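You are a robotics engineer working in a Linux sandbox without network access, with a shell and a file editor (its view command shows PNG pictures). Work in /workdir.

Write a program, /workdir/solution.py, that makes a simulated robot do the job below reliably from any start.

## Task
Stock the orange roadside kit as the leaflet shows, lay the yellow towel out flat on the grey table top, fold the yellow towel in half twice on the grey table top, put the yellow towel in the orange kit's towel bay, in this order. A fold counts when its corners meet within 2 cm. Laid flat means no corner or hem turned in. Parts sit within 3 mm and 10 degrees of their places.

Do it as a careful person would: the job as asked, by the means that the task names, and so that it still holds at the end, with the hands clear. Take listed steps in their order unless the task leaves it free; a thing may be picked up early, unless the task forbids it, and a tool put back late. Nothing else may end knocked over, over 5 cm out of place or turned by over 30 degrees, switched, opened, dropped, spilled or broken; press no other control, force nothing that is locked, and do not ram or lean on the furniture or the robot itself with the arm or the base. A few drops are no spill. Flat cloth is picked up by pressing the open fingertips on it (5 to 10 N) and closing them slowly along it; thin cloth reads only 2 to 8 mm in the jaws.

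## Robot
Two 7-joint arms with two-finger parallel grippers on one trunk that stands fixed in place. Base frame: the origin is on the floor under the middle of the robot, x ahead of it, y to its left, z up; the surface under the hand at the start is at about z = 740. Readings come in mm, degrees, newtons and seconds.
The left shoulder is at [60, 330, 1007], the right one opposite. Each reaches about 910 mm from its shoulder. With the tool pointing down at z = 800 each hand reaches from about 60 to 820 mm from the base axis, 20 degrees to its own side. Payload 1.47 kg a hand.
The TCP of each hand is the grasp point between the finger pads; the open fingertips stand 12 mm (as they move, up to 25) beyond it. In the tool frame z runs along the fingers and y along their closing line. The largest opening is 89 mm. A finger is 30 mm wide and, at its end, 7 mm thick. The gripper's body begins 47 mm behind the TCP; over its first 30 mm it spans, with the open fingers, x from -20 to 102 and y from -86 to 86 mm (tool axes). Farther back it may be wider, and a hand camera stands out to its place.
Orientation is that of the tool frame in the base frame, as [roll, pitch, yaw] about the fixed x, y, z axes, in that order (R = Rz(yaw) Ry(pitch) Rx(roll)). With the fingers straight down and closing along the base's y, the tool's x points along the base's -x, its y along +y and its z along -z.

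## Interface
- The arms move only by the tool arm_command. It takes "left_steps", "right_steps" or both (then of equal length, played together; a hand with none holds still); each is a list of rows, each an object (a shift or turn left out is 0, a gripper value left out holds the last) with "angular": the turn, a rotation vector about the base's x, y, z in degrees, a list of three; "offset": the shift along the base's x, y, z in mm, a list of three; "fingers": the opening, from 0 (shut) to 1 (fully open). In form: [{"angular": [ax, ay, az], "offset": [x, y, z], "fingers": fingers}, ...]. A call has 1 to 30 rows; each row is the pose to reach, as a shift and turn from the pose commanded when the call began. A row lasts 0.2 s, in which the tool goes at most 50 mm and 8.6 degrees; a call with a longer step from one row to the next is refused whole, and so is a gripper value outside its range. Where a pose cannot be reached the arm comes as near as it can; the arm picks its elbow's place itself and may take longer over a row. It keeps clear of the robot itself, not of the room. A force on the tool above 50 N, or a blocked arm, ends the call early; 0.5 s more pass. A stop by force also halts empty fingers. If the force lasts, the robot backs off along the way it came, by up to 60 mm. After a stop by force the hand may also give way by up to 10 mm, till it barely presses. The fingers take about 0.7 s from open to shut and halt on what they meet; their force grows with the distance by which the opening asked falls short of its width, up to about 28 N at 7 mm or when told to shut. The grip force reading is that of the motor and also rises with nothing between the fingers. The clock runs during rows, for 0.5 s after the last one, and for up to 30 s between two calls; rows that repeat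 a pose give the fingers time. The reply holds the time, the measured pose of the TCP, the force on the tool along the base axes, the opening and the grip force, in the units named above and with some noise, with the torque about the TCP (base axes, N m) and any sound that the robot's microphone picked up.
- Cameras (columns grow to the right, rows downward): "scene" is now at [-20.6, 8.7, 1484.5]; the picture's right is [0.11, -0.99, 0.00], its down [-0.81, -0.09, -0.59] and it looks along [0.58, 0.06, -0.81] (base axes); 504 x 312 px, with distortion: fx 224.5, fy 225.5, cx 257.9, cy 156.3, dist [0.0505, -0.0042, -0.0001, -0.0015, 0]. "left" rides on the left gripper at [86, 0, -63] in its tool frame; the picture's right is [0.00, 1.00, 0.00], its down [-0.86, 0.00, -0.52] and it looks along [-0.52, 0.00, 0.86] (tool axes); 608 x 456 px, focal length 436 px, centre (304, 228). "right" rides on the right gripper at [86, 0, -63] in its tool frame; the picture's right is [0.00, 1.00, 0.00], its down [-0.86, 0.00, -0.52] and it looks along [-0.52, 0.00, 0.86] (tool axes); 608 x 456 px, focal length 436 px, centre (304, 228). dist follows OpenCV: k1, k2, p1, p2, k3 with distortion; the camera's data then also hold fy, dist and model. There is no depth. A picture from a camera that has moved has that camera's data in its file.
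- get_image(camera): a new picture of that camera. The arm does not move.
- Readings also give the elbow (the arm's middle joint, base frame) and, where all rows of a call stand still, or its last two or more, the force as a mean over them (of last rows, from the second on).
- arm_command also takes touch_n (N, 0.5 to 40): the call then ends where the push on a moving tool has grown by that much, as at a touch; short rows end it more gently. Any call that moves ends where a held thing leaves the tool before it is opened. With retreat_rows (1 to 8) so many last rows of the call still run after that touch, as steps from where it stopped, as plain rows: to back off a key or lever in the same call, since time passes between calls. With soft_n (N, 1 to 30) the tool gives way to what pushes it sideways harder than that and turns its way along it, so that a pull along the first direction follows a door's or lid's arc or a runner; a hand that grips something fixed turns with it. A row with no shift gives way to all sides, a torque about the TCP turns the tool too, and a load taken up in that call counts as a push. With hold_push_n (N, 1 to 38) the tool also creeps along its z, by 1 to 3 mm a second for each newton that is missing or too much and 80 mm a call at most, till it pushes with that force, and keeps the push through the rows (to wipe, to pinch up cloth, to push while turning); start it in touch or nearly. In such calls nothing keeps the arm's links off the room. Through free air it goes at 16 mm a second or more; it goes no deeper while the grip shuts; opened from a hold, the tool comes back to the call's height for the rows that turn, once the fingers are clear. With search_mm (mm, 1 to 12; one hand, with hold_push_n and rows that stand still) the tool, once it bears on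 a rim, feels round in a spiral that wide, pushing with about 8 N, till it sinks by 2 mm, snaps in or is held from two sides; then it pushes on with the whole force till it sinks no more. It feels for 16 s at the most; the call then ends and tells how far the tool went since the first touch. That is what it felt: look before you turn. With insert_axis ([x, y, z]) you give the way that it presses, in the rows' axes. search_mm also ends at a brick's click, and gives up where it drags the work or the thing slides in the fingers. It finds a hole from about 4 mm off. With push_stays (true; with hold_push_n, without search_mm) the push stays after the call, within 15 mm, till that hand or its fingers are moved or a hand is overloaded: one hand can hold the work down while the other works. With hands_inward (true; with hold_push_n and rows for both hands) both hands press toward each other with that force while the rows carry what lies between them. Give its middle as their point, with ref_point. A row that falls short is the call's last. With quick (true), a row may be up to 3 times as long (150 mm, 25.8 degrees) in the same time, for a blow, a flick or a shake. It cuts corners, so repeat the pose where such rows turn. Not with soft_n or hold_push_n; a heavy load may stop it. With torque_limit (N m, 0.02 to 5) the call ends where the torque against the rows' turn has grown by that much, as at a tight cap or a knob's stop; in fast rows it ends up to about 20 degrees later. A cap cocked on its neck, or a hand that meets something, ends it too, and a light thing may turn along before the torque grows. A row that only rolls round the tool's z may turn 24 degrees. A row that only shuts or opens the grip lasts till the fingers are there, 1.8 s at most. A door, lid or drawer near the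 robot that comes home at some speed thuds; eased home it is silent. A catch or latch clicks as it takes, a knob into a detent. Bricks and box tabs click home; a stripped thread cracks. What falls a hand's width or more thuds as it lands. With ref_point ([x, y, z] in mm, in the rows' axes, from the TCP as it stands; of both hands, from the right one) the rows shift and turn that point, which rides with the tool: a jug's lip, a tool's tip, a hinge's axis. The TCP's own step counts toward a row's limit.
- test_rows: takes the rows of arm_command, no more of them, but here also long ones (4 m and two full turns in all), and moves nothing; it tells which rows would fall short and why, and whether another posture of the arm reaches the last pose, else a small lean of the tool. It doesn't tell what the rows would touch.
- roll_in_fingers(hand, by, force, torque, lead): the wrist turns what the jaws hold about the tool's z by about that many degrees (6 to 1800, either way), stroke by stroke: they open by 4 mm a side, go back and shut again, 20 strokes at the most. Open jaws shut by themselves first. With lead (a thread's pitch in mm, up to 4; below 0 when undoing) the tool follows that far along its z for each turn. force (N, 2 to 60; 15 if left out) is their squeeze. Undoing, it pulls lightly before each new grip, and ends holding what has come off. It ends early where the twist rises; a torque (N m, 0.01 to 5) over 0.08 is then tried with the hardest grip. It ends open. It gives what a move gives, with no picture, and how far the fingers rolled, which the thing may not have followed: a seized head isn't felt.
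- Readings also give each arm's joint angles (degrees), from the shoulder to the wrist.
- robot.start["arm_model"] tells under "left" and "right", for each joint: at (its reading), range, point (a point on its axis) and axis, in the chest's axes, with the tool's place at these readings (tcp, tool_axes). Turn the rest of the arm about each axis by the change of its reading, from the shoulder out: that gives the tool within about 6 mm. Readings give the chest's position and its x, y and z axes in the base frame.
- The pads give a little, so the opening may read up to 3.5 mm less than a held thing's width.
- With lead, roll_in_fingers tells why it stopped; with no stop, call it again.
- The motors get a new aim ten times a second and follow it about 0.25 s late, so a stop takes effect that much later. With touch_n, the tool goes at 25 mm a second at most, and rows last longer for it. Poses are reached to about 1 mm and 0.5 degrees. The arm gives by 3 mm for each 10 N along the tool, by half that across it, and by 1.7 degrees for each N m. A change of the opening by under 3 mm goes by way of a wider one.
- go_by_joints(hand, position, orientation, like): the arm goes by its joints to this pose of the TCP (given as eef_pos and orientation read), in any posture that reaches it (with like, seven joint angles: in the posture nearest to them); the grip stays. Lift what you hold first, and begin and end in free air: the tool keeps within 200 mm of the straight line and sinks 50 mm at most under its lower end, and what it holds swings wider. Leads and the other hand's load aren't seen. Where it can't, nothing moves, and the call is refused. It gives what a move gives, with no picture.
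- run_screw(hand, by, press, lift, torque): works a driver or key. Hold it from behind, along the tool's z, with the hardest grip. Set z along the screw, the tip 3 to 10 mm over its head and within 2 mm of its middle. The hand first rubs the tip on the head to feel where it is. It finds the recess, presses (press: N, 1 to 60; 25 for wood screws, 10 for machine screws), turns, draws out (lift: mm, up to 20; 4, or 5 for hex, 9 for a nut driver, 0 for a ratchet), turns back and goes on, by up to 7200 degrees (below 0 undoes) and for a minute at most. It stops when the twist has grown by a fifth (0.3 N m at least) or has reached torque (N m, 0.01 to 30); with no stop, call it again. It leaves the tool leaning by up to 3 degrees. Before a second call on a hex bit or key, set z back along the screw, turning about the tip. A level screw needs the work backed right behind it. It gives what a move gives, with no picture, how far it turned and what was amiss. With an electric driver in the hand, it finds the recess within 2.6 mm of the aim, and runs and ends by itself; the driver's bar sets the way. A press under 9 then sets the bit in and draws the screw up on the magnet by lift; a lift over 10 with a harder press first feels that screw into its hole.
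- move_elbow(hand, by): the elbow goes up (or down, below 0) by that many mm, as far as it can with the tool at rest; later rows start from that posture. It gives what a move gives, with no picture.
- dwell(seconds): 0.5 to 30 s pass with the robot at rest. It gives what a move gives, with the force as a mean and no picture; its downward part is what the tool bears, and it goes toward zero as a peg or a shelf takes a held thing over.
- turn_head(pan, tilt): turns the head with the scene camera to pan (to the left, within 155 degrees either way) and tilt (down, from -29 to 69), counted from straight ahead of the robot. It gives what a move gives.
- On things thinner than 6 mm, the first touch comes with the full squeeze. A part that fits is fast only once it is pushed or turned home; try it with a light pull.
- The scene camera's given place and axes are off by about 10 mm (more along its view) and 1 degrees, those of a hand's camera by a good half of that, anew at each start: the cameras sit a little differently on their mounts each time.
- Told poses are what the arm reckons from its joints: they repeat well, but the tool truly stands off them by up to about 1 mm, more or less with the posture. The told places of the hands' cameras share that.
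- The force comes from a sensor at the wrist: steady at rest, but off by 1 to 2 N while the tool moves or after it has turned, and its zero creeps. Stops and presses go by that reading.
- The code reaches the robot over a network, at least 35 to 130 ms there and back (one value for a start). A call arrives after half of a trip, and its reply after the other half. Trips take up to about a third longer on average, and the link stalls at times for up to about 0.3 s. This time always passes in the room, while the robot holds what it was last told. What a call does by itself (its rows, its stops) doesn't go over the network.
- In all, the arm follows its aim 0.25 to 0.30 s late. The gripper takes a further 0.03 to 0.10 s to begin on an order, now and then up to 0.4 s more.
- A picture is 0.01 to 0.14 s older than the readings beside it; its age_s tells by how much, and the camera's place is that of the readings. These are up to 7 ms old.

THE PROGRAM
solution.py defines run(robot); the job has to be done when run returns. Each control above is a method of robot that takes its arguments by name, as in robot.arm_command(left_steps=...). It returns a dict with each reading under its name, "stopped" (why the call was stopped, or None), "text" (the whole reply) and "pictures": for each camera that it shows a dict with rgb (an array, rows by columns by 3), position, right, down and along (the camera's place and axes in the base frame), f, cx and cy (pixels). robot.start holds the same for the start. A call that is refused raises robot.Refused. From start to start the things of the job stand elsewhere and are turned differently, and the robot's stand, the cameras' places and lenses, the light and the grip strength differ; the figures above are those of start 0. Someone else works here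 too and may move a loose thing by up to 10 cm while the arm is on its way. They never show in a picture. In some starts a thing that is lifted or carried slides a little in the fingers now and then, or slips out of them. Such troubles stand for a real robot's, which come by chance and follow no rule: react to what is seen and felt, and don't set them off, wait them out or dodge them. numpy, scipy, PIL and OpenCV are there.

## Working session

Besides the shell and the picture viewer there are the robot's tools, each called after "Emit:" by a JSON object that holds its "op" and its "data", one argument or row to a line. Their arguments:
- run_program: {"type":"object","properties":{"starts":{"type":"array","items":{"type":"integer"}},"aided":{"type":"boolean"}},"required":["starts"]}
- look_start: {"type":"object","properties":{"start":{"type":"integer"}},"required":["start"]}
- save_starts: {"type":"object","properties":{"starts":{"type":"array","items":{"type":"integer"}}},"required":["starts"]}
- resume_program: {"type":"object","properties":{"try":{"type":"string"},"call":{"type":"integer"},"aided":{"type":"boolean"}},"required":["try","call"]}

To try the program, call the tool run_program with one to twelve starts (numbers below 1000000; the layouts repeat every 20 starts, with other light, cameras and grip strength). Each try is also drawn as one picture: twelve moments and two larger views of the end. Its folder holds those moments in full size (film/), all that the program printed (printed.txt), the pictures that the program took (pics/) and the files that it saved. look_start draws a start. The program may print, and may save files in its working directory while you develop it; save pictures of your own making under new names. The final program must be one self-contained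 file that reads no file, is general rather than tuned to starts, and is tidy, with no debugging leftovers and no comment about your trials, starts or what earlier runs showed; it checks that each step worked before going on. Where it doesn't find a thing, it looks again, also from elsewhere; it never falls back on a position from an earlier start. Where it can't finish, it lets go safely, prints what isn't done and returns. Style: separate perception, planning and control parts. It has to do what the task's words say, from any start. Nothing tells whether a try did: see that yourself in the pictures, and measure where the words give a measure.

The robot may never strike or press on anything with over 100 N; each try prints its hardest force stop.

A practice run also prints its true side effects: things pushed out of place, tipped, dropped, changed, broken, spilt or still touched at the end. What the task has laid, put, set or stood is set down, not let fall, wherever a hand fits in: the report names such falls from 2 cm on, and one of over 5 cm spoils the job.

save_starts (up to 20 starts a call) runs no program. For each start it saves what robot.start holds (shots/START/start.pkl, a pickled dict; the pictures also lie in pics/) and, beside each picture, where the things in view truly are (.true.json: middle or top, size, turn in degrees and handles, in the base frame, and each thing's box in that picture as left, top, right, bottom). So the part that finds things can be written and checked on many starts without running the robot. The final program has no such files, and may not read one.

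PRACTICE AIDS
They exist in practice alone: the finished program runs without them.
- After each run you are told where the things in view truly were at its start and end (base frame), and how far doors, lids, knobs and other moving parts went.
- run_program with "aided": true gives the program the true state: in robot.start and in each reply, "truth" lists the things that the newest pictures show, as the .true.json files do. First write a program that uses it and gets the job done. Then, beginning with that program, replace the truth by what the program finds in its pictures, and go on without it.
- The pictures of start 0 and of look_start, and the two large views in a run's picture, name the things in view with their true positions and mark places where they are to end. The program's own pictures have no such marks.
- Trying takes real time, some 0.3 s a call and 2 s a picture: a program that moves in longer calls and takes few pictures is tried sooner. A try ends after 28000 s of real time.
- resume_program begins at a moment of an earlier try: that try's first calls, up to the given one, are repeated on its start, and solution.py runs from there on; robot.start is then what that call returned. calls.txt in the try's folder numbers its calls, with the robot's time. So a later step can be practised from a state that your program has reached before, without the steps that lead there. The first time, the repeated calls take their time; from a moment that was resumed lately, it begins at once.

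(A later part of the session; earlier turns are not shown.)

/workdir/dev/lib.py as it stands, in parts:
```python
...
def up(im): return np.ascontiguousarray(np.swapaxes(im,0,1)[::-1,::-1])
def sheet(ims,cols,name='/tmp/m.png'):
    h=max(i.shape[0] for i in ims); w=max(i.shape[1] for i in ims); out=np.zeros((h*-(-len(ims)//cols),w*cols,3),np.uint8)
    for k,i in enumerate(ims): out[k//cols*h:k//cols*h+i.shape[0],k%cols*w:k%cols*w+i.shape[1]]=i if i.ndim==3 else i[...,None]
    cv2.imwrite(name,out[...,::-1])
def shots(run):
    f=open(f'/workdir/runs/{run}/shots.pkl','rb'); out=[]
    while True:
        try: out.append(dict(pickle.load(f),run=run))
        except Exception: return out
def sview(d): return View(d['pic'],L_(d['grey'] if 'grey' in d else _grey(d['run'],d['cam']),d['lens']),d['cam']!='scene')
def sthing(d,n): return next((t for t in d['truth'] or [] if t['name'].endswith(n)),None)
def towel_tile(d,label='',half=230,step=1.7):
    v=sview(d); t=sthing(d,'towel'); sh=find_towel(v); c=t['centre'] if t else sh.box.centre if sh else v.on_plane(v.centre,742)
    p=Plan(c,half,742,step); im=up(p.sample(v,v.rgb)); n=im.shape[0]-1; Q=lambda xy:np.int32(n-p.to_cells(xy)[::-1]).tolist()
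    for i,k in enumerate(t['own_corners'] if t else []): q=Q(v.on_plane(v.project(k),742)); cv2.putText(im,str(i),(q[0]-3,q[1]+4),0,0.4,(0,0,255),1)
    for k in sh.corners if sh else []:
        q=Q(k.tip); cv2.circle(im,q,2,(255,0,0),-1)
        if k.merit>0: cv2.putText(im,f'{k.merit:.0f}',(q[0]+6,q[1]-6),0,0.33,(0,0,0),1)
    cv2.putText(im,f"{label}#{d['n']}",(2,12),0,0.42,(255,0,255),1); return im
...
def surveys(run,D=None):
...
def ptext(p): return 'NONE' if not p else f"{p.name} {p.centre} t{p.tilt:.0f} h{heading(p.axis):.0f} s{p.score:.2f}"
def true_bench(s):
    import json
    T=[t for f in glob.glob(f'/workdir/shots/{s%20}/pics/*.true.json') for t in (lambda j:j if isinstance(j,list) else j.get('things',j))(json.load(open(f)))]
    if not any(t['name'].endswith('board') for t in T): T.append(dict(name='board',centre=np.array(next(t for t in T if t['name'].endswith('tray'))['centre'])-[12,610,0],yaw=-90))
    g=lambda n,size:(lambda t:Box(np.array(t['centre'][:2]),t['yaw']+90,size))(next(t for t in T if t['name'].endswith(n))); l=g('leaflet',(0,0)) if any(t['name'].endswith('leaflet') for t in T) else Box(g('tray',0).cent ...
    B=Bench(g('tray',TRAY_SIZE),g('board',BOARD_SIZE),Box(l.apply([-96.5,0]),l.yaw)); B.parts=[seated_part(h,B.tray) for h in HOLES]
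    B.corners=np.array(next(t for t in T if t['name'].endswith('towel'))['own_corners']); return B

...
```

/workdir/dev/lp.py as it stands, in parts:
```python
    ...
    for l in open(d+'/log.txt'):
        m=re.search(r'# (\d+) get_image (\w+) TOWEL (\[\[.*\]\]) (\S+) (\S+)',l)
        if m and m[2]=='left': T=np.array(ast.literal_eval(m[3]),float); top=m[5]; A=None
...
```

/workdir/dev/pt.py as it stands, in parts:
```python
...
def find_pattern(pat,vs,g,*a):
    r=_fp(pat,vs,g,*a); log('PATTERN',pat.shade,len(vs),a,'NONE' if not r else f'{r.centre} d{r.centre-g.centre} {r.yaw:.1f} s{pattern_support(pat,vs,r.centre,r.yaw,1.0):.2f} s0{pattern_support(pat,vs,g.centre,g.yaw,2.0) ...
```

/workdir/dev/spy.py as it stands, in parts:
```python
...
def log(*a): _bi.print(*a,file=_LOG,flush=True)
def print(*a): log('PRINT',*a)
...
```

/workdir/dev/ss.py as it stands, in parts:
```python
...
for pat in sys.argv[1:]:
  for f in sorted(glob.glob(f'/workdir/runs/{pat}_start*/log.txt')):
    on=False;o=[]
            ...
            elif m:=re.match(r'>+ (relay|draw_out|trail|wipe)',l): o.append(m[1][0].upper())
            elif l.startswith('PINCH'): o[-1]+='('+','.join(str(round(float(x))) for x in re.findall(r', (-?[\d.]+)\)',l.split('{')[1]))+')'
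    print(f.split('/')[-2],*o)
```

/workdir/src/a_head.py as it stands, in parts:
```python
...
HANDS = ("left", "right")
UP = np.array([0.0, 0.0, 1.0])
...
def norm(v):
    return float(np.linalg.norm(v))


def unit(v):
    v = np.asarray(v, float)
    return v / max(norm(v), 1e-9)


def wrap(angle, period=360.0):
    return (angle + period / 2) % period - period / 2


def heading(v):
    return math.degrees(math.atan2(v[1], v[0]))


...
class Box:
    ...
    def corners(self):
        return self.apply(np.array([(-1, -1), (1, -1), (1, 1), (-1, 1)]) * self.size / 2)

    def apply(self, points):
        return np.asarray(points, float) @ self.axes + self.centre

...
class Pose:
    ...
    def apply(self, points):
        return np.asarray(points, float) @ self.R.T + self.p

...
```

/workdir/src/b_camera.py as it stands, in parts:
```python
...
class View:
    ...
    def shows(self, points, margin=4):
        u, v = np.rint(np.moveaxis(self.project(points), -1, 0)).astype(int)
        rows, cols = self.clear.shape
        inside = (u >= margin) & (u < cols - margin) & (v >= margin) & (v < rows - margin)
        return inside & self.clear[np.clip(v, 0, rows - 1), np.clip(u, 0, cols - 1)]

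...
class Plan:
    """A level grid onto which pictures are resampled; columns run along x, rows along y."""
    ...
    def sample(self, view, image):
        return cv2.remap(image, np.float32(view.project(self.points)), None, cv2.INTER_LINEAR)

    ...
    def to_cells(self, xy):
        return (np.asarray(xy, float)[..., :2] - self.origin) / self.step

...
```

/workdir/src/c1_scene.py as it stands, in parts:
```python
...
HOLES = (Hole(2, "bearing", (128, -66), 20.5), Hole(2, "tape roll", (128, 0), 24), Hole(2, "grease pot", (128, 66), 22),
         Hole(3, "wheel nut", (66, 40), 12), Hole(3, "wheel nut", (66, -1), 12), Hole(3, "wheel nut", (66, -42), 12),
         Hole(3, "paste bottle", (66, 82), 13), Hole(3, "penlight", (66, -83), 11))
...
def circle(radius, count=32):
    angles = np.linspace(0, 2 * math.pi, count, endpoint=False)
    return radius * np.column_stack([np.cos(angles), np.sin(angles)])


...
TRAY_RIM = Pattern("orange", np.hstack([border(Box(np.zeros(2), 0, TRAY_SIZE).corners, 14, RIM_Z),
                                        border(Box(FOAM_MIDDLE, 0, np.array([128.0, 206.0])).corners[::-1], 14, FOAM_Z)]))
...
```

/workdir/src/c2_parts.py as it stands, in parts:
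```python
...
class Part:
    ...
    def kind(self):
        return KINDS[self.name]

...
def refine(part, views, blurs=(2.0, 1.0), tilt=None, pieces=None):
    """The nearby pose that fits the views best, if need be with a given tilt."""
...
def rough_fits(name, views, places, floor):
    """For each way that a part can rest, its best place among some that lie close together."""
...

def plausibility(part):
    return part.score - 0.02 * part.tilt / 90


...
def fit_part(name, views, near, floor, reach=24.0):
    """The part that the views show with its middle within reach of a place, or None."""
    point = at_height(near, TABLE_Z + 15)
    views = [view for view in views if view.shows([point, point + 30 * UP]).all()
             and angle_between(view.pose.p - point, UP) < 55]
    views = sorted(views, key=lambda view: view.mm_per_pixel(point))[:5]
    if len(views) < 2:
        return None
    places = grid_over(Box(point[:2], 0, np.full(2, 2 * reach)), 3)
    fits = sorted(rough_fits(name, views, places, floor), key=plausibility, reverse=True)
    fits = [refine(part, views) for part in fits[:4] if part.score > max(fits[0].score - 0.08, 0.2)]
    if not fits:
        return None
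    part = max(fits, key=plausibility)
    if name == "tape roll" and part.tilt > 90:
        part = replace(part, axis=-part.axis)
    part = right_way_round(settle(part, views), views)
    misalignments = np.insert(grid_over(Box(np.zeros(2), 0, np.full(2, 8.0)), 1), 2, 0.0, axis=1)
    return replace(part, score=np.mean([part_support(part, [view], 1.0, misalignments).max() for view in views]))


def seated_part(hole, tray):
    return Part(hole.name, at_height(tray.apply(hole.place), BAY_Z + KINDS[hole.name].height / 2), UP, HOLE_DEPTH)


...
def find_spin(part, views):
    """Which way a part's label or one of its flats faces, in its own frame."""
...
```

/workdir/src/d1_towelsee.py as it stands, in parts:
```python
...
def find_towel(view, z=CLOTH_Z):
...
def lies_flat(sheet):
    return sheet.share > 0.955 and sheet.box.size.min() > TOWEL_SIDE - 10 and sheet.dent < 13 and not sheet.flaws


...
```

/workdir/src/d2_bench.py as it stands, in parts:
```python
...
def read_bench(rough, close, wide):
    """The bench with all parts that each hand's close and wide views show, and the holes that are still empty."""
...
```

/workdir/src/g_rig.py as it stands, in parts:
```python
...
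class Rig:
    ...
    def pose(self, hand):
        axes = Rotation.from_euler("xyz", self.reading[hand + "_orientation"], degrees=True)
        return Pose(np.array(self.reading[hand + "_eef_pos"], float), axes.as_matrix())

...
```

```bash
cd /workdir && cat > /tmp/a.py <<'E'
import re,glob
for f in sorted(glob.glob('/workdir/runs/059_start*/log.txt'))+['/workdir/runs/058_start6/log.txt','/workdir/runs/058_start10/log.txt','/workdir/runs/055_start35/log.txt']:
    on=False;o=[];prev=None
    for l in open(f):
        if l.startswith('> fold:2'): on=True;k=0
        if not on: continue
        m=re.search(r' l p(\[.*?\]).*?j(\[.*?\])',l)
        if l.startswith('PINCH') and 'BAD' not in l: o.append(prev);k=2
        elif m:
            prev=str([round(x) for x in eval(m[1])]).replace(' ','')+m[2]
            if k: 
                o.append(prev);k-=1
                if not k: on=False
    if o: print(f.split('/')[-2][-3:],*o)
E
python3 /tmp/a.py; cat > /tmp/a.py <<'E'
exec(open('/workdir/dev/lib.py').read())
for s in range(20):
    B=true_bench(s); print(s,B.tray.centre,round(B.tray.yaw),'mid',B.middle,'front',round(B.front),'back',round(B.leaflet.apply([(0,-170),(0,170)])[:,0].min()),'board y',round(B.board.corners[:,1].max()),'tray y',round(B.tray.corners[:,1].min()))
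E
python3 /tmp/a.py
```

```text
200 [607,70,776][-10,52,47,90,-44,58,52] [497,-160,920][15,56,63,64,-48,84,69] [497,81,772][-56,77,71,124,-51,36,38]
203 [530,88,777][-20,41,52,111,-44,49,56] [450,-189,920][21,51,55,68,-40,80,72] [450,51,772][-52,67,67,133,-46,24,40]
205 [480,139,779][142,-36,-116,127,-48,46,58] [424,-116,920][175,-61,-92,91,-61,86,85] [496,150,785][129,-73,-94,121,-77,77,69]
207 [492,33,778][-3,34,41,113,-32,44,55] [401,-232,920][30,51,51,65,-38,79,76] [400,8,772][-44,59,63,139,-45,11,47]
208 [530,88,778][-18,39,50,112,-41,47,55] [448,-189,919][21,51,56,68,-41,80,73] [448,49,773][-52,68,67,133,-48,24,42]
212 [544,-9,776][8,42,31,96,-28,49,53] [450,-200,919][26,49,47,65,-35,78,70] [449,40,772][-47,60,65,134,-33,18,32]
213 [532,-62,775][20,44,24,89,-22,51,53] [450,-196,920][31,45,36,66,-25,76,65] [451,44,772][-43,52,63,135,-11,16,16]
215 [505,-40,777][19,37,23,100,-20,46,53] [402,-233,919][36,46,37,64,-27,76,71] [402,7,772][-39,51,63,141,-17,7,26]
218 [488,88,778][155,-37,-123,120,-44,46,59] [438,-111,921][175,-63,-91,89,-63,88,83] [496,93,785][139,-73,-95,116,-77,77,73]
rt6 [583,41,776][-7,49,45,93,-41,55,53] [500,-158,919][19,51,52,64,-38,80,65] [500,82,772][-53,69,68,124,-38,31,30]
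t10 [531,-60,778][20,43,24,90,-22,51,52] [451,-198,920][34,44,32,65,-23,75,64] [451,41,772][-42,50,62,135,-2,15,9]
t35 [481,-36,776][18,34,25,106,-20,43,54] [481,-36,895][8,25,38,101,-18,59,53] [399,-242,895][40,48,33,64,-25,74,71]
0 [522. 405.] 0 mid [502.   68.8] front 329 back 710 board y -159 tray y 297
1 [572. 305.] 0 mid [552.  -14.7] front 379 back 776 board y -226 tray y 197
2 [472. 305.] 0 mid [452.   -4.7] front 279 back 676 board y -206 tray y 197
3 [472. 405.] 0 mid [452.   88.5] front 279 back 676 board y -120 tray y 297
4 [472. 405.] 0 mid [452.   95.6] front 279 back 693 board y -106 tray y 297
5 [422. 455.] 0 mid [402.  138.5] front 229 back 669 board y -70 tray y 347
6 [522. 355.] 0 mid [502.   38.5] front 329 back 742 board y -170 tray y 247
7 [422. 355.] 0 mid [384.2  38.5] front 229 back 589 board y -170 tray y 247
8 [472. 405.] 0 mid [452.   88.5] front 279 back 664 board y -120 tray y 297
9 [572. 405.] 0 mid [552.   88.5] front 379 back 776 board y -120 tray y 297
10 [472. 255.] 0 mid [452.  -61.5] front 279 back 682 board y -270 tray y 147
11 [522. 355.] 0 mid [502.   53.9] front 329 back 726 board y -139 tray y 247
12 [472. 305.] 0 mid [452.   -9.2] front 279 back 685 board y -215 tray y 197
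13 [472. 255.] 0 mid [452.  -61.5] front 279 back 676 board y -270 tray y 147
14 [472. 405.] 0 mid [452.   88.5] front 279 back 661 board y -120 tray y 297
15 [422. 255.] 0 mid [402.  -34.7] front 229 back 657 board y -216 tray y 147
16 [472. 405.] 0 mid [452.   88.5] front 279 back 710 board y -120 tray y 297
17 [572. 405.] 0 mid [552.   88.5] front 379 back 776 board y -120 tray y 297
18 [422. 405.] 0 mid [402.   88.5] front 229 back 647 board y -120 tray y 297
19 [522. 355.] 0 mid [499.6  39. ] front 329 back 705 board y -169 tray y 247
```

```bash
cd /workdir && for a in "205 423 432" "218 711 720"; do set -- $a; for n in $(seq $2 $3); do grep -E "^  # $n " runs/059_start$1/log.txt | grep -oE '# [0-9]+ [a-z_]+|[lr] p\[[^]]*\]|j\[[^]]*\]' | tr '\n' ' '; echo; done; done; n=$(python3 dev/pl.py 059_start208 | grep -oP 'fold:2#\K\d+'); for k in $(seq $n $((n+4))); do grep -E "^  # $k " runs/059_start208/log.txt | grep -oE '# [0-9]+ [a-z_]+|[lr] p\[[^]]*\]|j\[[^]]*\]' | tr '\n' ' '; echo; done
```

```text
# 423 arm r p[380.6,-518.3,1040.8] j[-61,-23,25,125,9,76,110] 
# 424 go_ r p[380.5,-520.2,1040.0] j[-30,-20,0,125,0,75,0] 
# 425 arm l p[337.8,138.5,1072.3] j[15,-52,23,148,1,55,33] 
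# 426 get_image 
# 427 arm l p[430.3,217.8,956.4] j[8,-21,9,142,0,50,16] r p[353.8,-128.0,947.0] j[21,-21,12,140,5,59,-89] 
# 428 arm l p[467.7,249.3,911.4] j[5,-6,5,133,0,52,10] r p[342.5,29.6,910.0] j[33,1,18,124,0,53,-127] 
# 429 arm l p[467.4,138.5,850.4] j[129,-29,-100,128,-37,52,52] r p[342.6,140.1,850.6] j[41,23,19,107,-10,50,-113] 
# 430 arm l p[466.8,139.1,774.0] j[141,-35,-116,129,-48,43,59] r p[343.0,139.5,773.6] j[42,31,18,109,-14,40,-111] 
# 431 arm r p[342.9,140.0,773.5] j[42,31,18,109,-14,40,-111] 
# 432 arm l p[467.0,139.2,766.3] j[142,-36,-117,129,-50,43,60] 
# 711 arm l p[380.5,520.1,1040.4] j[-69,-25,31,125,13,76,77] 
# 712 go_ l p[379.8,519.7,1040.1] j[-30,-20,0,125,0,75,41] 
# 713 arm l p[337.5,88.2,1071.6] j[7,-49,35,142,9,55,34] 
# 714 get_image 
# 715 arm l p[431.0,166.8,956.6] j[-1,-19,25,138,6,50,19] r p[353.5,-163.7,947.0] j[20,-24,8,144,4,60,-94] 
# 716 arm l p[467.7,197.0,909.9] j[-5,-4,23,131,1,52,16] r p[342.7,-22.5,910.7] j[34,-6,12,133,1,52,-133] 
# 717 arm l p[467.6,87.9,850.4] j[145,-26,-110,123,-32,51,53] r p[342.9,87.3,849.9] j[40,15,16,118,-6,46,-119] 
# 718 arm l p[468.1,87.3,773.6] j[155,-35,-123,124,-44,43,61] r p[343.0,88.1,773.7] j[41,24,15,120,-10,36,-116] 
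# 719 arm r p[343.0,88.2,773.7] j[41,24,15,120,-10,36,-116] 
# 720 arm l p[468.2,87.1,765.7] j[156,-36,-124,124,-45,43,62] 
# 573 get_image 
# 574 go_ r p[380.3,-520.1,1040.4] j[-27,-20,-3,125,-1,75,-137] 
# 575 arm l p[517.8,196.2,911.3] j[-12,5,29,120,-3,54,19] r p[393.3,-25.3,910.3] j[6,0,36,126,0,53,-138] 
# 576 arm l p[517.8,88.6,849.0] j[-26,31,59,113,-33,54,51] r p[392.6,86.3,849.8] j[18,23,35,111,-17,50,-117] 
# 577 arm l p[517.3,87.2,773.4] j[-18,38,50,115,-41,46,56] r p[392.7,86.3,773.9] j[22,32,31,113,-24,41,-112] 
```

```bash
cd /workdir && cat > /tmp/a.py <<'E'
exec(open('/workdir/dev/lib.py').read())
out=[]
for r in sorted(sum([glob.glob(f'/workdir/runs/{k}_start*') for k in('049','054','055','056','057','058','059')],[])):
    r=r.split('/')[-1]
    for d in shots(r):
        if d['stack'] and d['stack'][-1].startswith('look') and d['stack'][0]=='spread':
            v=sview(d); sh=find_towel(v)
            if sh and lies_flat(sh):
                K=np.array(sthing(d,'towel')['own_corners']); T=sh.tips
                K=K[[np.linalg.norm(K[:,:2]-t,axis=1).argmin() for t in T]]
                out.append((dict(d,truth=None,grey=v.grey),K))
pickle.dump(out,open('/tmp/flat.pkl','wb'))
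ims=[]
for d,K in out:
    v=sview(d); sh=find_towel(v)
    for t,k in zip(sh.tips,K):
        if k[2]>745.5 or np.random.rand()<.07:
            p=Plan(t+unit(sh.box.centre-t)*20,38,742,.5); im=up(p.sample(v,v.rgb)); cv2.putText(im,f"{d['run'][1:3]}_{d['run'][9:]} z{k[2]-740:.0f} d{norm(k[:2]-t):.0f}",(2,12),0,.4,(255,0,255),1); ims.append((k[2],im))
sheet([i for _,i in sorted(ims,key=lambda x:-x[0])],11)
E
python3 /tmp/a.py
```

```text
(no output)
```

View /tmp/m.png

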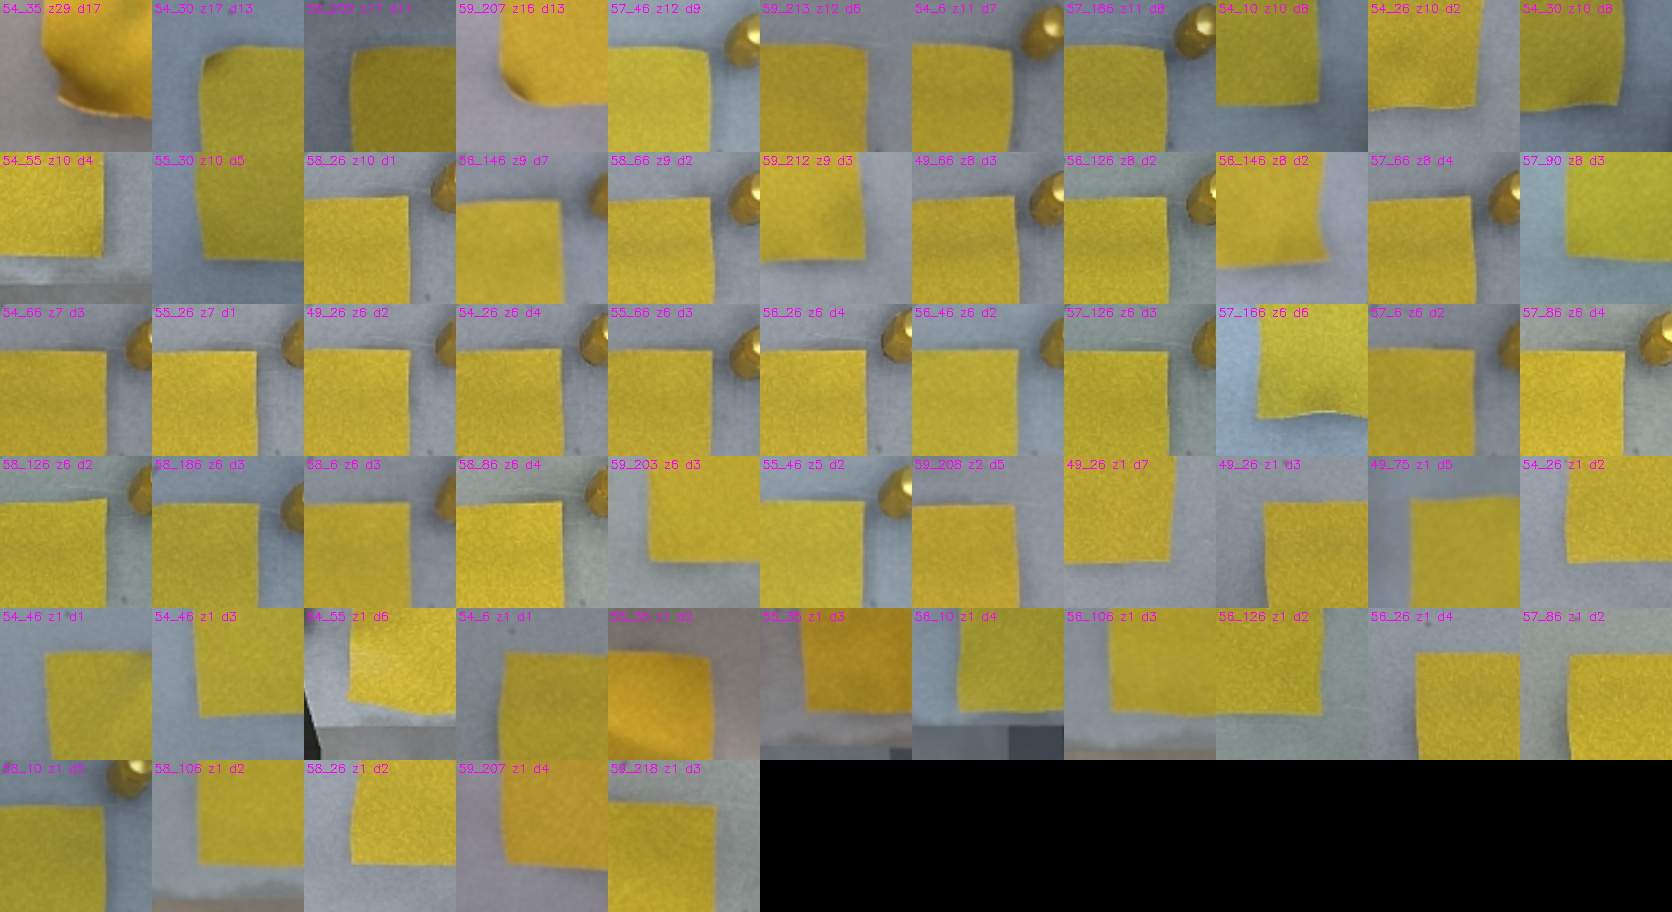

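```bash
cd /workdir && cat > dev/f3.py <<'E'
"f3.py NNN.. : fold outcomes"
import re,glob,sys,numpy as np
for pat in sys.argv[1:]:
  for f in sorted(glob.glob(f'/workdir/runs/{pat}_start*/log.txt')):
    on=False;o=[];K=None
    for l in open(f):
        if m:=re.match(r'> (fold:\d|stow)',l): on=True;o.append('| '+m[1][-1])
        elif not on: continue
        elif re.match(r'<+ (fold|stow)',l):
            on=False
            if K is not None: d=np.linalg.norm(K[:,None]-K,axis=2); o.append(f'true{d[d<200].max():.0f}')
            o.append('X' if 'TROUBLE' in l else 'ok')
        elif l.startswith('ARCH'): o.append('a'+l.split()[1])
        elif l.startswith('PINCH'): o.append('w'+','.join(re.findall(r', (-?[\d.]+)\)',l.split('{')[1]))+'BAD'*('BAD' in l))
        elif m:=re.search(r'TOWEL (\[\[.*\]\])',l): K=np.array(eval(m[1]))
        elif (m:=re.search(r'size\[(.*?)\] share \S+ over (\S+) gaps\[(.*?)\]',l)) and '| 1' != [x for x in o if x[0]=='|'][-1]: o.append('x'.join(str(round(float(x))) for x in m[1].split())+f' o{m[2]} g{max(map(float,m[3].split())):.0f}')
    if o: print(f.split('/')[-2][1:].replace('start',''),*o)
E
python3 dev/f3.py 058 059; python3 dev/pl.py 059_start203 158 168; python3 dev/pl.py 059_start212 315 324
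```

```text
58_10 | 1 w3.0,3.0 true5 ok | 2 a11.0 w3.3,6.3 149x152 o3.9 g6 true16 X
58_106 | 1 w3.1,3.1 true6 ok | 2
58_110 | 1 w2.8,2.8 true5 ok | 2 a5.0 a6.0 a7.0 w4.4,4.8 148x150 o1.4 g3 true10 ok
58_126 | 1 w2.3,2.9 true3 ok | 2 w2.3,32.8BAD 146x289 o4.4 g5 a5.5 a9.0 w4.4,3.1BAD 146x294 o4.0 g3
58_186 | 1 w3.1,3.1 true3 ok | 2 a8.0 w3.1,7.0 147x149 o2.7 g3 true13 ok
58_26 | 1 w2.8,2.8 true3 ok | 2 a9.5 w3.1,7.7 147x149 o1.3 g3 true12 ok
58_30 | 1 w2.3,3.2 true8 ok | 2 a5.5 a7.0 w4.3,2.9BAD 147x292 o3.7 g16 true11 X
58_46 | 1
58_50 | 1
58_6 | 1 w2.8,2.8 true2 ok | 2 a7.5 w3.2,6.8 147x149 o2.9 g3 true12 ok
58_66 | 1 w2.9,2.9 true3 ok | 2 a8.5 w3.5,7.7 147x151 o2.4 g5 true9 ok
58_86 | 1 w2.7,3.0 true6 ok | 2 a9.0 w3.0,7.6 148x151 o2.8 g3 true14 ok
59_200 | 1 w2.7,2.7 true32 ok | 2 a7.5 a9.0 w4.0,2.3BAD 146x293 o2.8 g4 a6.5 a11.0 w4.4,4.8 147x150 o2.2 g3 true15 ok | w w5.2 149x151 o1.8 g4 true10 ok
59_203 | 1 w2.7,2.7 true10 ok | 2 a9.5 w3.6,7.1 146x151 o2.3 g3 true13 ok | w w4.8 148x152 o0.7 g4 true7 ok
59_205 | 1 w3.2,3.2 true5 ok | 2 a10.0 w3.6,7.6 true5 X
59_207 | 1 w2.7,2.3 true11 ok | 2 w2.3,32.3BAD 143x292 o4.9 g5 a4.0 a6.5 a7.0 a8.0 w2.7,4.8 153x152 o3.7 g12 true34 X | 1 w2.7,2.7 true23 ok | 2
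59_208 | 1 w2.8,3.2 true5 ok | 2 a8.5 w4.4,6.4 148x152 o2.6 g3 true10 ok | w w6.0 150x152 o2.3 g3 true5 ok
59_212 | 1 w3.2,2.8 true5 ok | 2 a1.0 a5.0 a8.0 w3.2,8.0 149x150 o2.8 g4 true14 ok | w w5.2 150x153 o1.4 g4 true7 ok
59_213 | 1 w2.9,2.9 true28 ok | 2 a9.5 w3.5,7.3 150x151 o2.7 g4 true25 ok | w w5.5 150x153 o1.5 g4 true25 ok
59_215 | 1 w2.7,2.3 true9 ok | 2 a1.0 a4.0 a7.0 a8.0 w3.4,7.2 146x152 o2.4 g5 true14 ok | w
59_218 | 1 w3.1,3.1 true2 ok | 2 a5.5 a10.5 w2.7,6.2 true5 X
  # 158 get_image left 
  # 159 arm 276.8 536 l p[576.2,-59.9,863.6] F[-0.6,-1.9,-1.6] w88.8  
  # 160 get_image left 
< inspect:left @ 160 tape roll [571.5 -72.  749.5] t0 h0 s0.67 spinNone TRUE e[-0.5 -1.   0.5] t0 y150.0
MOVE left tape roll [571.5 -72.  770.7] y-45 l0 r-7 -> [599.8 404.4 778.7] y15 l0 r7 FINAL
> pick
  # 161 arm 279.9 542 l p[572.1,-71.8,831.3] F[-0.5,-2.3,-1.0] w65.9  
  # 162 arm 280.9 543 l p[571.1,-71.6,794.4] F[0.0,-2.5,-1.2] w65.9  
  # 163 get_image left 
THERE True tape roll 1 0.0 0.75 [ 0.1 -0.2  0.2]  TRUE e[-0.5 -1.   0.5] t0 y150.0
  # 164 arm 282.9 547 l p[571.9,-72.2,779.2] F[-0.3,-0.9,1.5] w65.9 touch=5.0 STOP 5
< pick TROUBLE the fingers met something beside the tape roll
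  # 165 arm 284.3 550 l p[571.3,-71.4,779.2] F[-0.4,0.2,0.6] w66.4  
  # 166 arm 285.9 553 l p[571.8,-71.5,865.2] F[0.4,0.2,0.0] w66.4  
PRINT Setback: the fingers met something beside the tape roll.
> put_down
< put_down @ 166 
  # 167 arm 286.8 554 l p[570.3,-71.5,927.6] F[-0.4,0.7,-1.3] w66.4  
  # 168 arm 289.4 558 l p[380.4,520.4,1042.3] F[0.3,0.4,-0.4] w66.4  
> survey
  # 315 arm 579.6 969 r p[344.7,-326.8,824.3] F[-0.6,0.3,-0.3] w43.2 touch=5.0  
  # 316 arm 581.0 971 r p[344.9,-327.0,825.3] F[0.0,-0.2,2.6] w22.4  
< pick @ 316 
> set_down
  # 317 arm 584.0 975 r p[354.4,-146.5,831.4] F[0.0,-1.9,10.2] w22.8  
< set_down TROUBLE the penlight could not be carried to its place
> set_down
  # 318 arm 587.2 981 r p[345.3,-328.9,839.0] F[-1.1,0.5,14.5] w22.4  
>> feel_down:right:12
  # 319 arm 588.5 983 r p[346.1,-328.8,836.4] F[0.2,0.2,-0.9] w22.4 touch=2.5 STOP 3
<< feel_down:right:12 @ 319 12.2
< set_down @ 319 
  # 320 arm 589.8 984 r p[346.3,-328.7,836.5] F[0.1,0.1,-0.2] w42.8  
  # 321 arm 591.0 986 r p[345.9,-328.6,881.7] F[0.3,0.2,-0.1] w42.8  
PRINT Setback: the penlight could not be carried to its place.
> put_down
< put_down @ 321 
  # 322 arm 591.8 987 r p[345.7,-328.8,930.2] F[-0.2,0.2,0.0] w42.8  
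  # 323 arm 593.2 988 r p[380.1,-520.4,1040.3] F[-0.2,-0.1,0.0] w42.8  
> survey
  # 324 tur 594.2 989  
```

```bash
cd /workdir && cp -r src /tmp/src059 && cat > /tmp/ed.py <<'E'
exec(open('/workdir/dev/ed.py').read())
sub('c2_parts.py','''    fits = sorted(rough_fits(name, views, places, floor), key=plausibility, reverse=True)
    fits = [refine(part, views) for part in fits[:4] if part.score > max(fits[0].score - 0.08, 0.2)]
    if not fits:
        return None
    part = max(fits, key=plausibility)
''','''    fits = sorted(filter(can_rest, rough_fits(name, views, places, floor)), key=plausibility, reverse=True)
    fits = [refine(part, views) for part in fits[:4] if part.score > max(fits[0].score - 0.08, 0.2)]
    part = max(filter(can_rest, fits), key=plausibility, default=None)
    if not part:
        return None
''')
sub('c2_parts.py','''def plausibility(part):''','''def can_rest(part):
    """The tapered bearing does not stay on its edge."""
    return part.name != "bearing" or abs(part.tilt - 90) > 50


def plausibility(part):''')
E
python3 /tmp/ed.py; cat > /tmp/a.py <<'E'
exec(open('/workdir/dev/lib.py').read())
for s,ns in ((201,None),(215,None)) if sys.argv[1]=='a' else ((217,3),(218,2),(203,2)):
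  for k,(n,rough,close,wide,g) in enumerate(surveys(f'059_start{s}')):
    if k>=(ns or 4): break
    B,E=read_bench(rough,close,wide); T={(t['name'],tuple(t['centre'])):t for d in g for t in d['truth']}.values()
    def e(p): return min([norm(p.centre-t['centre']) for t in T if p.name.split()[-1] in t['name']],default=999)
    L=[p for p in B.parts if not p.sunk]
    print(s,n,len(E),len(L),*[f"{p.name[:4]}:{p.score:.2f}"+(f"!{ptext(p)}" if e(p)>6 else '') for p in L],flush=True)
E
(python3 /tmp/a.py a & python3 /tmp/a.py b; wait); grep -h 'inspect.*wheel' runs/059_start*/log.txt | python3 -c "
import sys,re
for l in sys.stdin:
    m=re.search(r'@ (\d+) wheel nut (\[.*?\]) t0 h(\S+) s(\S+) spin(\S+) .* y(\S+)',l)
    if m: print(round((float(m[5])+float(m[3])-float(m[6]))%60-30),end=' ')"
```

```text
2 5 1 4 5 5 5 -4 6 -2 2 4 -5 0 3 2 -4 3 1 3 6 9 6 -4 -3 5 1 -2 7 4 -2 -2 -2 -5 1 -5 1 -5 -2 -2 2 3 2 2 -2 0 -1 0 -3 Traceback (most recent call last):
  File "/tmp/a.py", line 5, in <module>
    B,E=read_bench(rough,close,wide); T={(t['name'],tuple(t['centre'])):t for d in g for t in d['truth']}.values()
                                                          ~^^^^^^^^^^
KeyError: 'centre'
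Traceback (most recent call last):
  File "/tmp/a.py", line 5, in <module>
    B,E=read_bench(rough,close,wide); T={(t['name'],tuple(t['centre'])):t for d in g for t in d['truth']}.values()
                                                          ~^^^^^^^^^^
KeyError: 'centre'
```

```bash
cd /workdir && sed -i "s/for t in d\['truth'\]}/for t in d['truth'] if 'centre' in t}/" /tmp/a.py; (python3 /tmp/a.py a & python3 /tmp/a.py b; wait); grep -nE 'wheel|PRINT' runs/059_start211/log.txt | grep -vE '   S ' | cut -c1-170 | head -44
```

```text
217 6 8 8 past:0.67 penl:0.61 grea:0.64 tape:0.72 whee:0.67 whee:0.69 whee:0.64 bear:0.51
201 6 8 7 past:0.58 penl:0.62 grea:0.70 tape:0.73 whee:0.57 whee:0.64 bear:0.51
217 75 8 8 past:0.68 penl:0.65 grea:0.42 tape:0.72 whee:0.68 whee:0.70 whee:0.65 bear:0.55
217 148 8 8 past:0.68 penl:0.65 grea:0.62 tape:0.72 whee:0.66 whee:0.70 whee:0.65 bear:0.54
201 131 6 5 past:0.59 penl:0.61 whee:0.64 whee:0.66 bear:0.51
218 6 8 8 past:0.73 penl:0.47 grea:0.69 tape:0.79 whee:0.72 whee:0.64 whee:0.63 bear:0.42
218 121 6 6 past:0.72 penl:0.51 whee:0.73 whee:0.64 whee:0.65 bear:0.42
201 173 6 5 past:0.60 penl:0.63 whee:0.56 whee:0.61 bear:0.54
203 6 8 8 past:0.63 penl:0.69 grea:0.72 tape:0.73 whee:0.72 whee:0.58 whee:0.65 bear:0.43
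201 226 6 5 past:0.58 penl:0.62 whee:0.61 whee:0.64 bear:0.53
203 55 8 8 past:0.64 penl:0.69 grea:0.72 tape:0.73 whee:0.71 whee:0.63 whee:0.59 bear:0.37!bearing [598.  -49.9 751.1] t15 h-5 s0.37
215 6 8 7 penl:0.64 grea:0.77 tape:0.68 whee:0.69 whee:0.68 whee:0.70 bear:0.51
215 313 1 0
215 374 1 1 past:0.64
215 448 0 0
288:PRINT Setback: the grease pot does not go into its hole.
377:< inspect:left @ 250 wheel nut [ 565.6 -155.3  764.5] t0 h0 s0.58 spin165.0 TRUE e[-0.4  0.7  0.5] t0 y19.0
378:MOVE left wheel nut [ 565.6 -155.3  783.2] y15 l0 r59 -> [588.4 395.6 780.2] y30 l0 r23 FINAL
383:THERE True wheel nut 1 0.0 0.61 [2.  0.7 3. ]  TRUE e[-0.4  0.7  0.5] t0 y19.0
389:< insert TROUBLE the wheel nut has slipped out of the fingers
392:PRINT Setback: the wheel nut has slipped out of the fingers.
459:< inspect:left @ 307 wheel nut [ 526.5 -173.9  764.5] t0 h0 s0.58 spin54.0 TRUE e[0.5 0.1 0.5] t0 y87.0
460:MOVE left wheel nut [ 526.5 -173.9  783.2] y-36 l0 r11 -> [588.3 395.5 780.2] y30 l0 r23 FINAL
465:THERE True wheel nut 1 0.0 0.70 [ 1.3 -1.2  2.7]  TRUE e[0.5 0.1 0.5] t0 y87.0
490:< inspect:right @ 328 wheel nut [ 578.5 -396.6  755.5] t0 h0 s0.52 spin237.0 TRUE e[1.5 0.4 0.5] t0 y-158.0
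491:MOVE right wheel nut [ 578.5 -396.6  774.2] y-33 l0 r-26 -> [502.3 135.6 774.2] y31 l0 r-15 
496:THERE True wheel nut 1 0.0 0.67 [-0.9  1.2 -1.4]  TRUE e[1.5 0.4 0.5] t0 y-158.0
518:< inspect:left @ 346 wheel nut [502.4 136.5 755.5] t0 h0 s0.61 spin123.0 TRUE e[0.4 0.5 0.5] t0 y-88.0
519:MOVE left wheel nut [502.4 136.5 774.2] y-27 l0 r-3 -> [588.3 354.5 780.2] y90 l0 r87 FINAL
524:THERE True wheel nut 1 0.0 0.68 [-0.2 -0.2  0.5]  TRUE e[0.4 0.5 0.5] t0 y-88.0
530:< insert TROUBLE the wheel nut has slipped out of the fingers
533:PRINT Setback: the wheel nut has slipped out of the fingers.
688:< inspect:left @ 462 wheel nut [570.4 319.  765.2] t90 h9 s0.64 spin120.0 TRUE e[ 0.4 -0.   0.2] t93 y-75.0
747:< inspect:left @ 509 wheel nut [570.5 319.  765.1] t90 h9 s0.67 spin117.0 TRUE e[ 0.5 -0.   0.1] t93 y-75.0
782:PRINT Setback: no wheel nut is in sight and within reach.
845:< inspect:right @ 582 wheel nut [ 562.4 -111.8  749.8] t90 h97 s0.60 spin3.0 TRUE e[ 0.4  1.2 -0.2] t93 y8.0
846:MOVE right wheel nut [560.8 -99.3 771.4] y97 l30 r46 -> [559.6  33.8 768.1] y82 l60 r139 
854:THERE True wheel nut 1 0.0 0.55 [-2.1  3.5  2.2]  TRUE e[ 0.4  1.2 -0.2] t93 y8.0
860:< set_down TROUBLE the wheel nut has slipped out of the fingers
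863:PRINT Setback: the wheel nut has slipped out of the fingers.
920:< inspect:right @ 635 wheel nut [561.5 -91.3 749.3] t90 h78 s0.60 spin63.0 TRUE e[ 0.5 -1.3 -0.7] t93 y-8.0
921:MOVE right wheel nut [564.1 -79.  771.4] y78 l30 r35 -> [559.5  33.  768.1] y82 l60 r139 
926:THERE True wheel nut 1 0.0 0.36 [-0.4  4.3  1.2]  TRUE e[ 0.5 -1.3 -0.7] t93 y-8.0
948:< inspect:left @ 653 wheel nut [563.2  54.3 755.5] t0 h0 s0.60 spin21.0 TRUE e[0.2 0.3 0.5] t0 y-7.0
949:MOVE left wheel nut [563.2  54.3 774.2] y-9 l0 r20 -> [588.4 354.3 780.2] y90 l0 r88 FINAL
954:THERE True wheel nut 1 0.0 0.69 [ 0.1 -0.3  0.9]  TRUE e[0.2 0.3 0.5] t0 y-7.0
960:< insert TROUBLE the wheel nut has slipped out of the fingers
963:PRINT Setback: the wheel nut has slipped out of the fingers.
1025:< inspect:right @ 708 wheel nut [570.1 115.3 755.5] t0 h0 s0.51 spin348.0 TRUE e[1.1 0.3 0.5] t0 y11.0
1036:< inspect:left @ 717 wheel nut [569.7 115.3 755.5] t0 h0 s0.58 spin45.0 TRUE e[0.7 0.3 0.5] t0 y11.0
1037:MOVE left wheel nut [569.7 115.3 774.2] y-0 l0 r23 -> [588.4 354.3 780.2] y75 l0 r73 FINAL
1045:THERE True wheel nut 1 0.0 0.64 [-0.1 -0.1  0.9]  TRUE e[0.7 0.3 0.5] t0 y11.0
1067:< inspect:left @ 738 wheel nut [570.2 319.1 765.4] t90 h9 s0.64 spin60.0 TRUE e[0.2 0.1 0.4] t93 y-75.0
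1120:< inspect:left @ 779 wheel nut [570.3 318.9 764.8] t90 h9 s0.67 spin180.0 TRUE e[ 0.3 -0.1 -0.2] t93 y-75.0
1160:PRINT Setback: no wheel nut is in sight and within reach.
1215:< inspect:left @ 850 wheel nut [568.2 318.6 765.3] t90 h8 s0.64 spin0.0 TRUE e[-1.8 -0.4  0.3] t93 y-75.0
1255:PRINT Setback: no wheel nut is in sight and within reach.
1310:< inspect:left @ 921 wheel nut [570.4 319.2 764.8] t90 h9 s0.65 spin120.0 TRUE e[ 0.4  0.2 -0.2] t93 y-75.0
1321:PRINT TIMEUP
```

```bash
cd /workdir && cat > /tmp/b.py <<'E'
exec(open('/workdir/dev/lib.py').read())
for s in (200,201,203,205,207,208,211,212,213,215,217,218):
    n,rough,close,wide,g=list(surveys(f'059_start{s}'))[-1]
    tray=find_pattern(TRAY_RIM,close['left'],rough.tray,50,8); T={(t['name'],tuple(t['centre'])):t for d in g for t in d['truth'] if 'centre' in t}.values(); o=[]
    for h in HOLES:
        p=seated_part(h,tray); t=min(T,key=lambda t:norm(p.centre-t['centre']))
        if p.kind.mark and norm(p.centre-t['centre'])<5:
            q=refine(p,close['left'],tilt=0); per=p.kind.period
            o.append(f"{h.name[:3]} {wrap(t['yaw']+90-tray.yaw,per):.0f}/{wrap(find_spin(q,close['left'])+heading(q.axis)-tray.yaw-180,per):.0f}")
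    print(s,*o,sep='  ')
E
python3 /tmp/b.py
```

```text
200  gre -2/-7  whe 0/5  whe 0/-1  whe 0/-1  pas -1/-7
201  gre 1/-6
203  gre -0/-6  whe -0/3  whe -0/-0  whe -0/-3  pas -0/-9
205  gre -0/-78  whe -1/3  whe -0/-0  whe -0/-0  pas -3/-6
207  gre 1/-6  whe 0/0  whe 0/3  whe 0/0  pas -1/-6
208  gre -3/-10  whe -0/-1  whe -0/-1  whe -0/-4  pas -7/-58
211  gre -1/-6  whe -0/3  whe -15/-15  pas -0/-9
212  gre -1/-9  whe -0/-3  whe -0/3  whe 1/3  pas -0/-15
213  gre -0/-6  whe -0/-3  whe -1/-3  whe -0/-0  pas 2/-12
215  gre 0/-6  whe 0/-3  whe 0/0  whe -1/-3  pas -1/-9
217  gre -1/-6
218  gre 2/-84  whe -1/3  whe 1/3  whe 0/-3  pas 0/-6
```

```bash
cd /workdir && cat > /tmp/b.py <<'E'
exec(open('/workdir/dev/lib.py').read())
import json
P=[]
for s in range(20):
    B=true_bench(s); T=[t for f in glob.glob(f'/workdir/shots/{s}/pics/*.true.json') for t in (lambda j:j if isinstance(j,list) else j.get('things',j))(json.load(open(f)))]
    P+=[np.array(t['centre'][:2])-B.middle for t in T if 'centre' in t and any(k in t['name'] for k in('nut','bearing','tape','grease','bottle','penlight'))]
ims=[]
for k,(n,rough,close,wide,g) in enumerate(surveys('059_start215')):
    p=Plan(rough.middle+[90,0],640,755,2.5); V=[v for h in HANDS for v in close[h]+wide[h]]
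    c=sum(v.shows(p.points)&v.shows(p.points+30*UP)&((v.pose.p-p.points)[...,2]/np.linalg.norm(v.pose.p-p.points,axis=2)>.574) for v in V)
    im=np.uint8(np.array([(0,0,0),(200,0,0),(200,160,0),(0,140,0),(0,200,0)])[np.minimum(c,4)])
    for q in P: cv2.circle(im,np.int32(p.to_cells(q+rough.middle)).tolist(),2,(255,255,255),-1)
    ims.append(up(im)[110:400])
sheet(ims,2)
E
python3 /tmp/b.py; for k in bearing penlight 'grease pot'; do echo $k; grep -h "   S $k" runs/0{38,39,59}_*/log.txt | grep -oP ' t(0|1.|2.) h\S+ s\K[\d.]+' | sort | head -8 | tr '\n' ' '; echo; grep -h "inspect.* $k" runs/0{38,39,59}_*/log.txt | grep -oP ' s\K[\d.]+' | sort | head -8| tr '\n' ' '; echo; done
```

```text
bearing
0.34 0.37 0.42 0.43 0.47 0.48 0.48 0.48 
0.43 0.44 0.48 0.49 0.49 0.50 0.50 0.50 
penlight
0.33 0.38 0.38 0.38 0.39 0.40 0.41 0.41 
0.41 0.49 0.51 0.52 0.54 0.56 0.57 0.57 
grease pot
0.42 0.59 0.61 0.62 0.63 0.64 0.65 0.65 
0.48 0.61 0.61 0.63 0.63 0.63 0.64 0.64 
```

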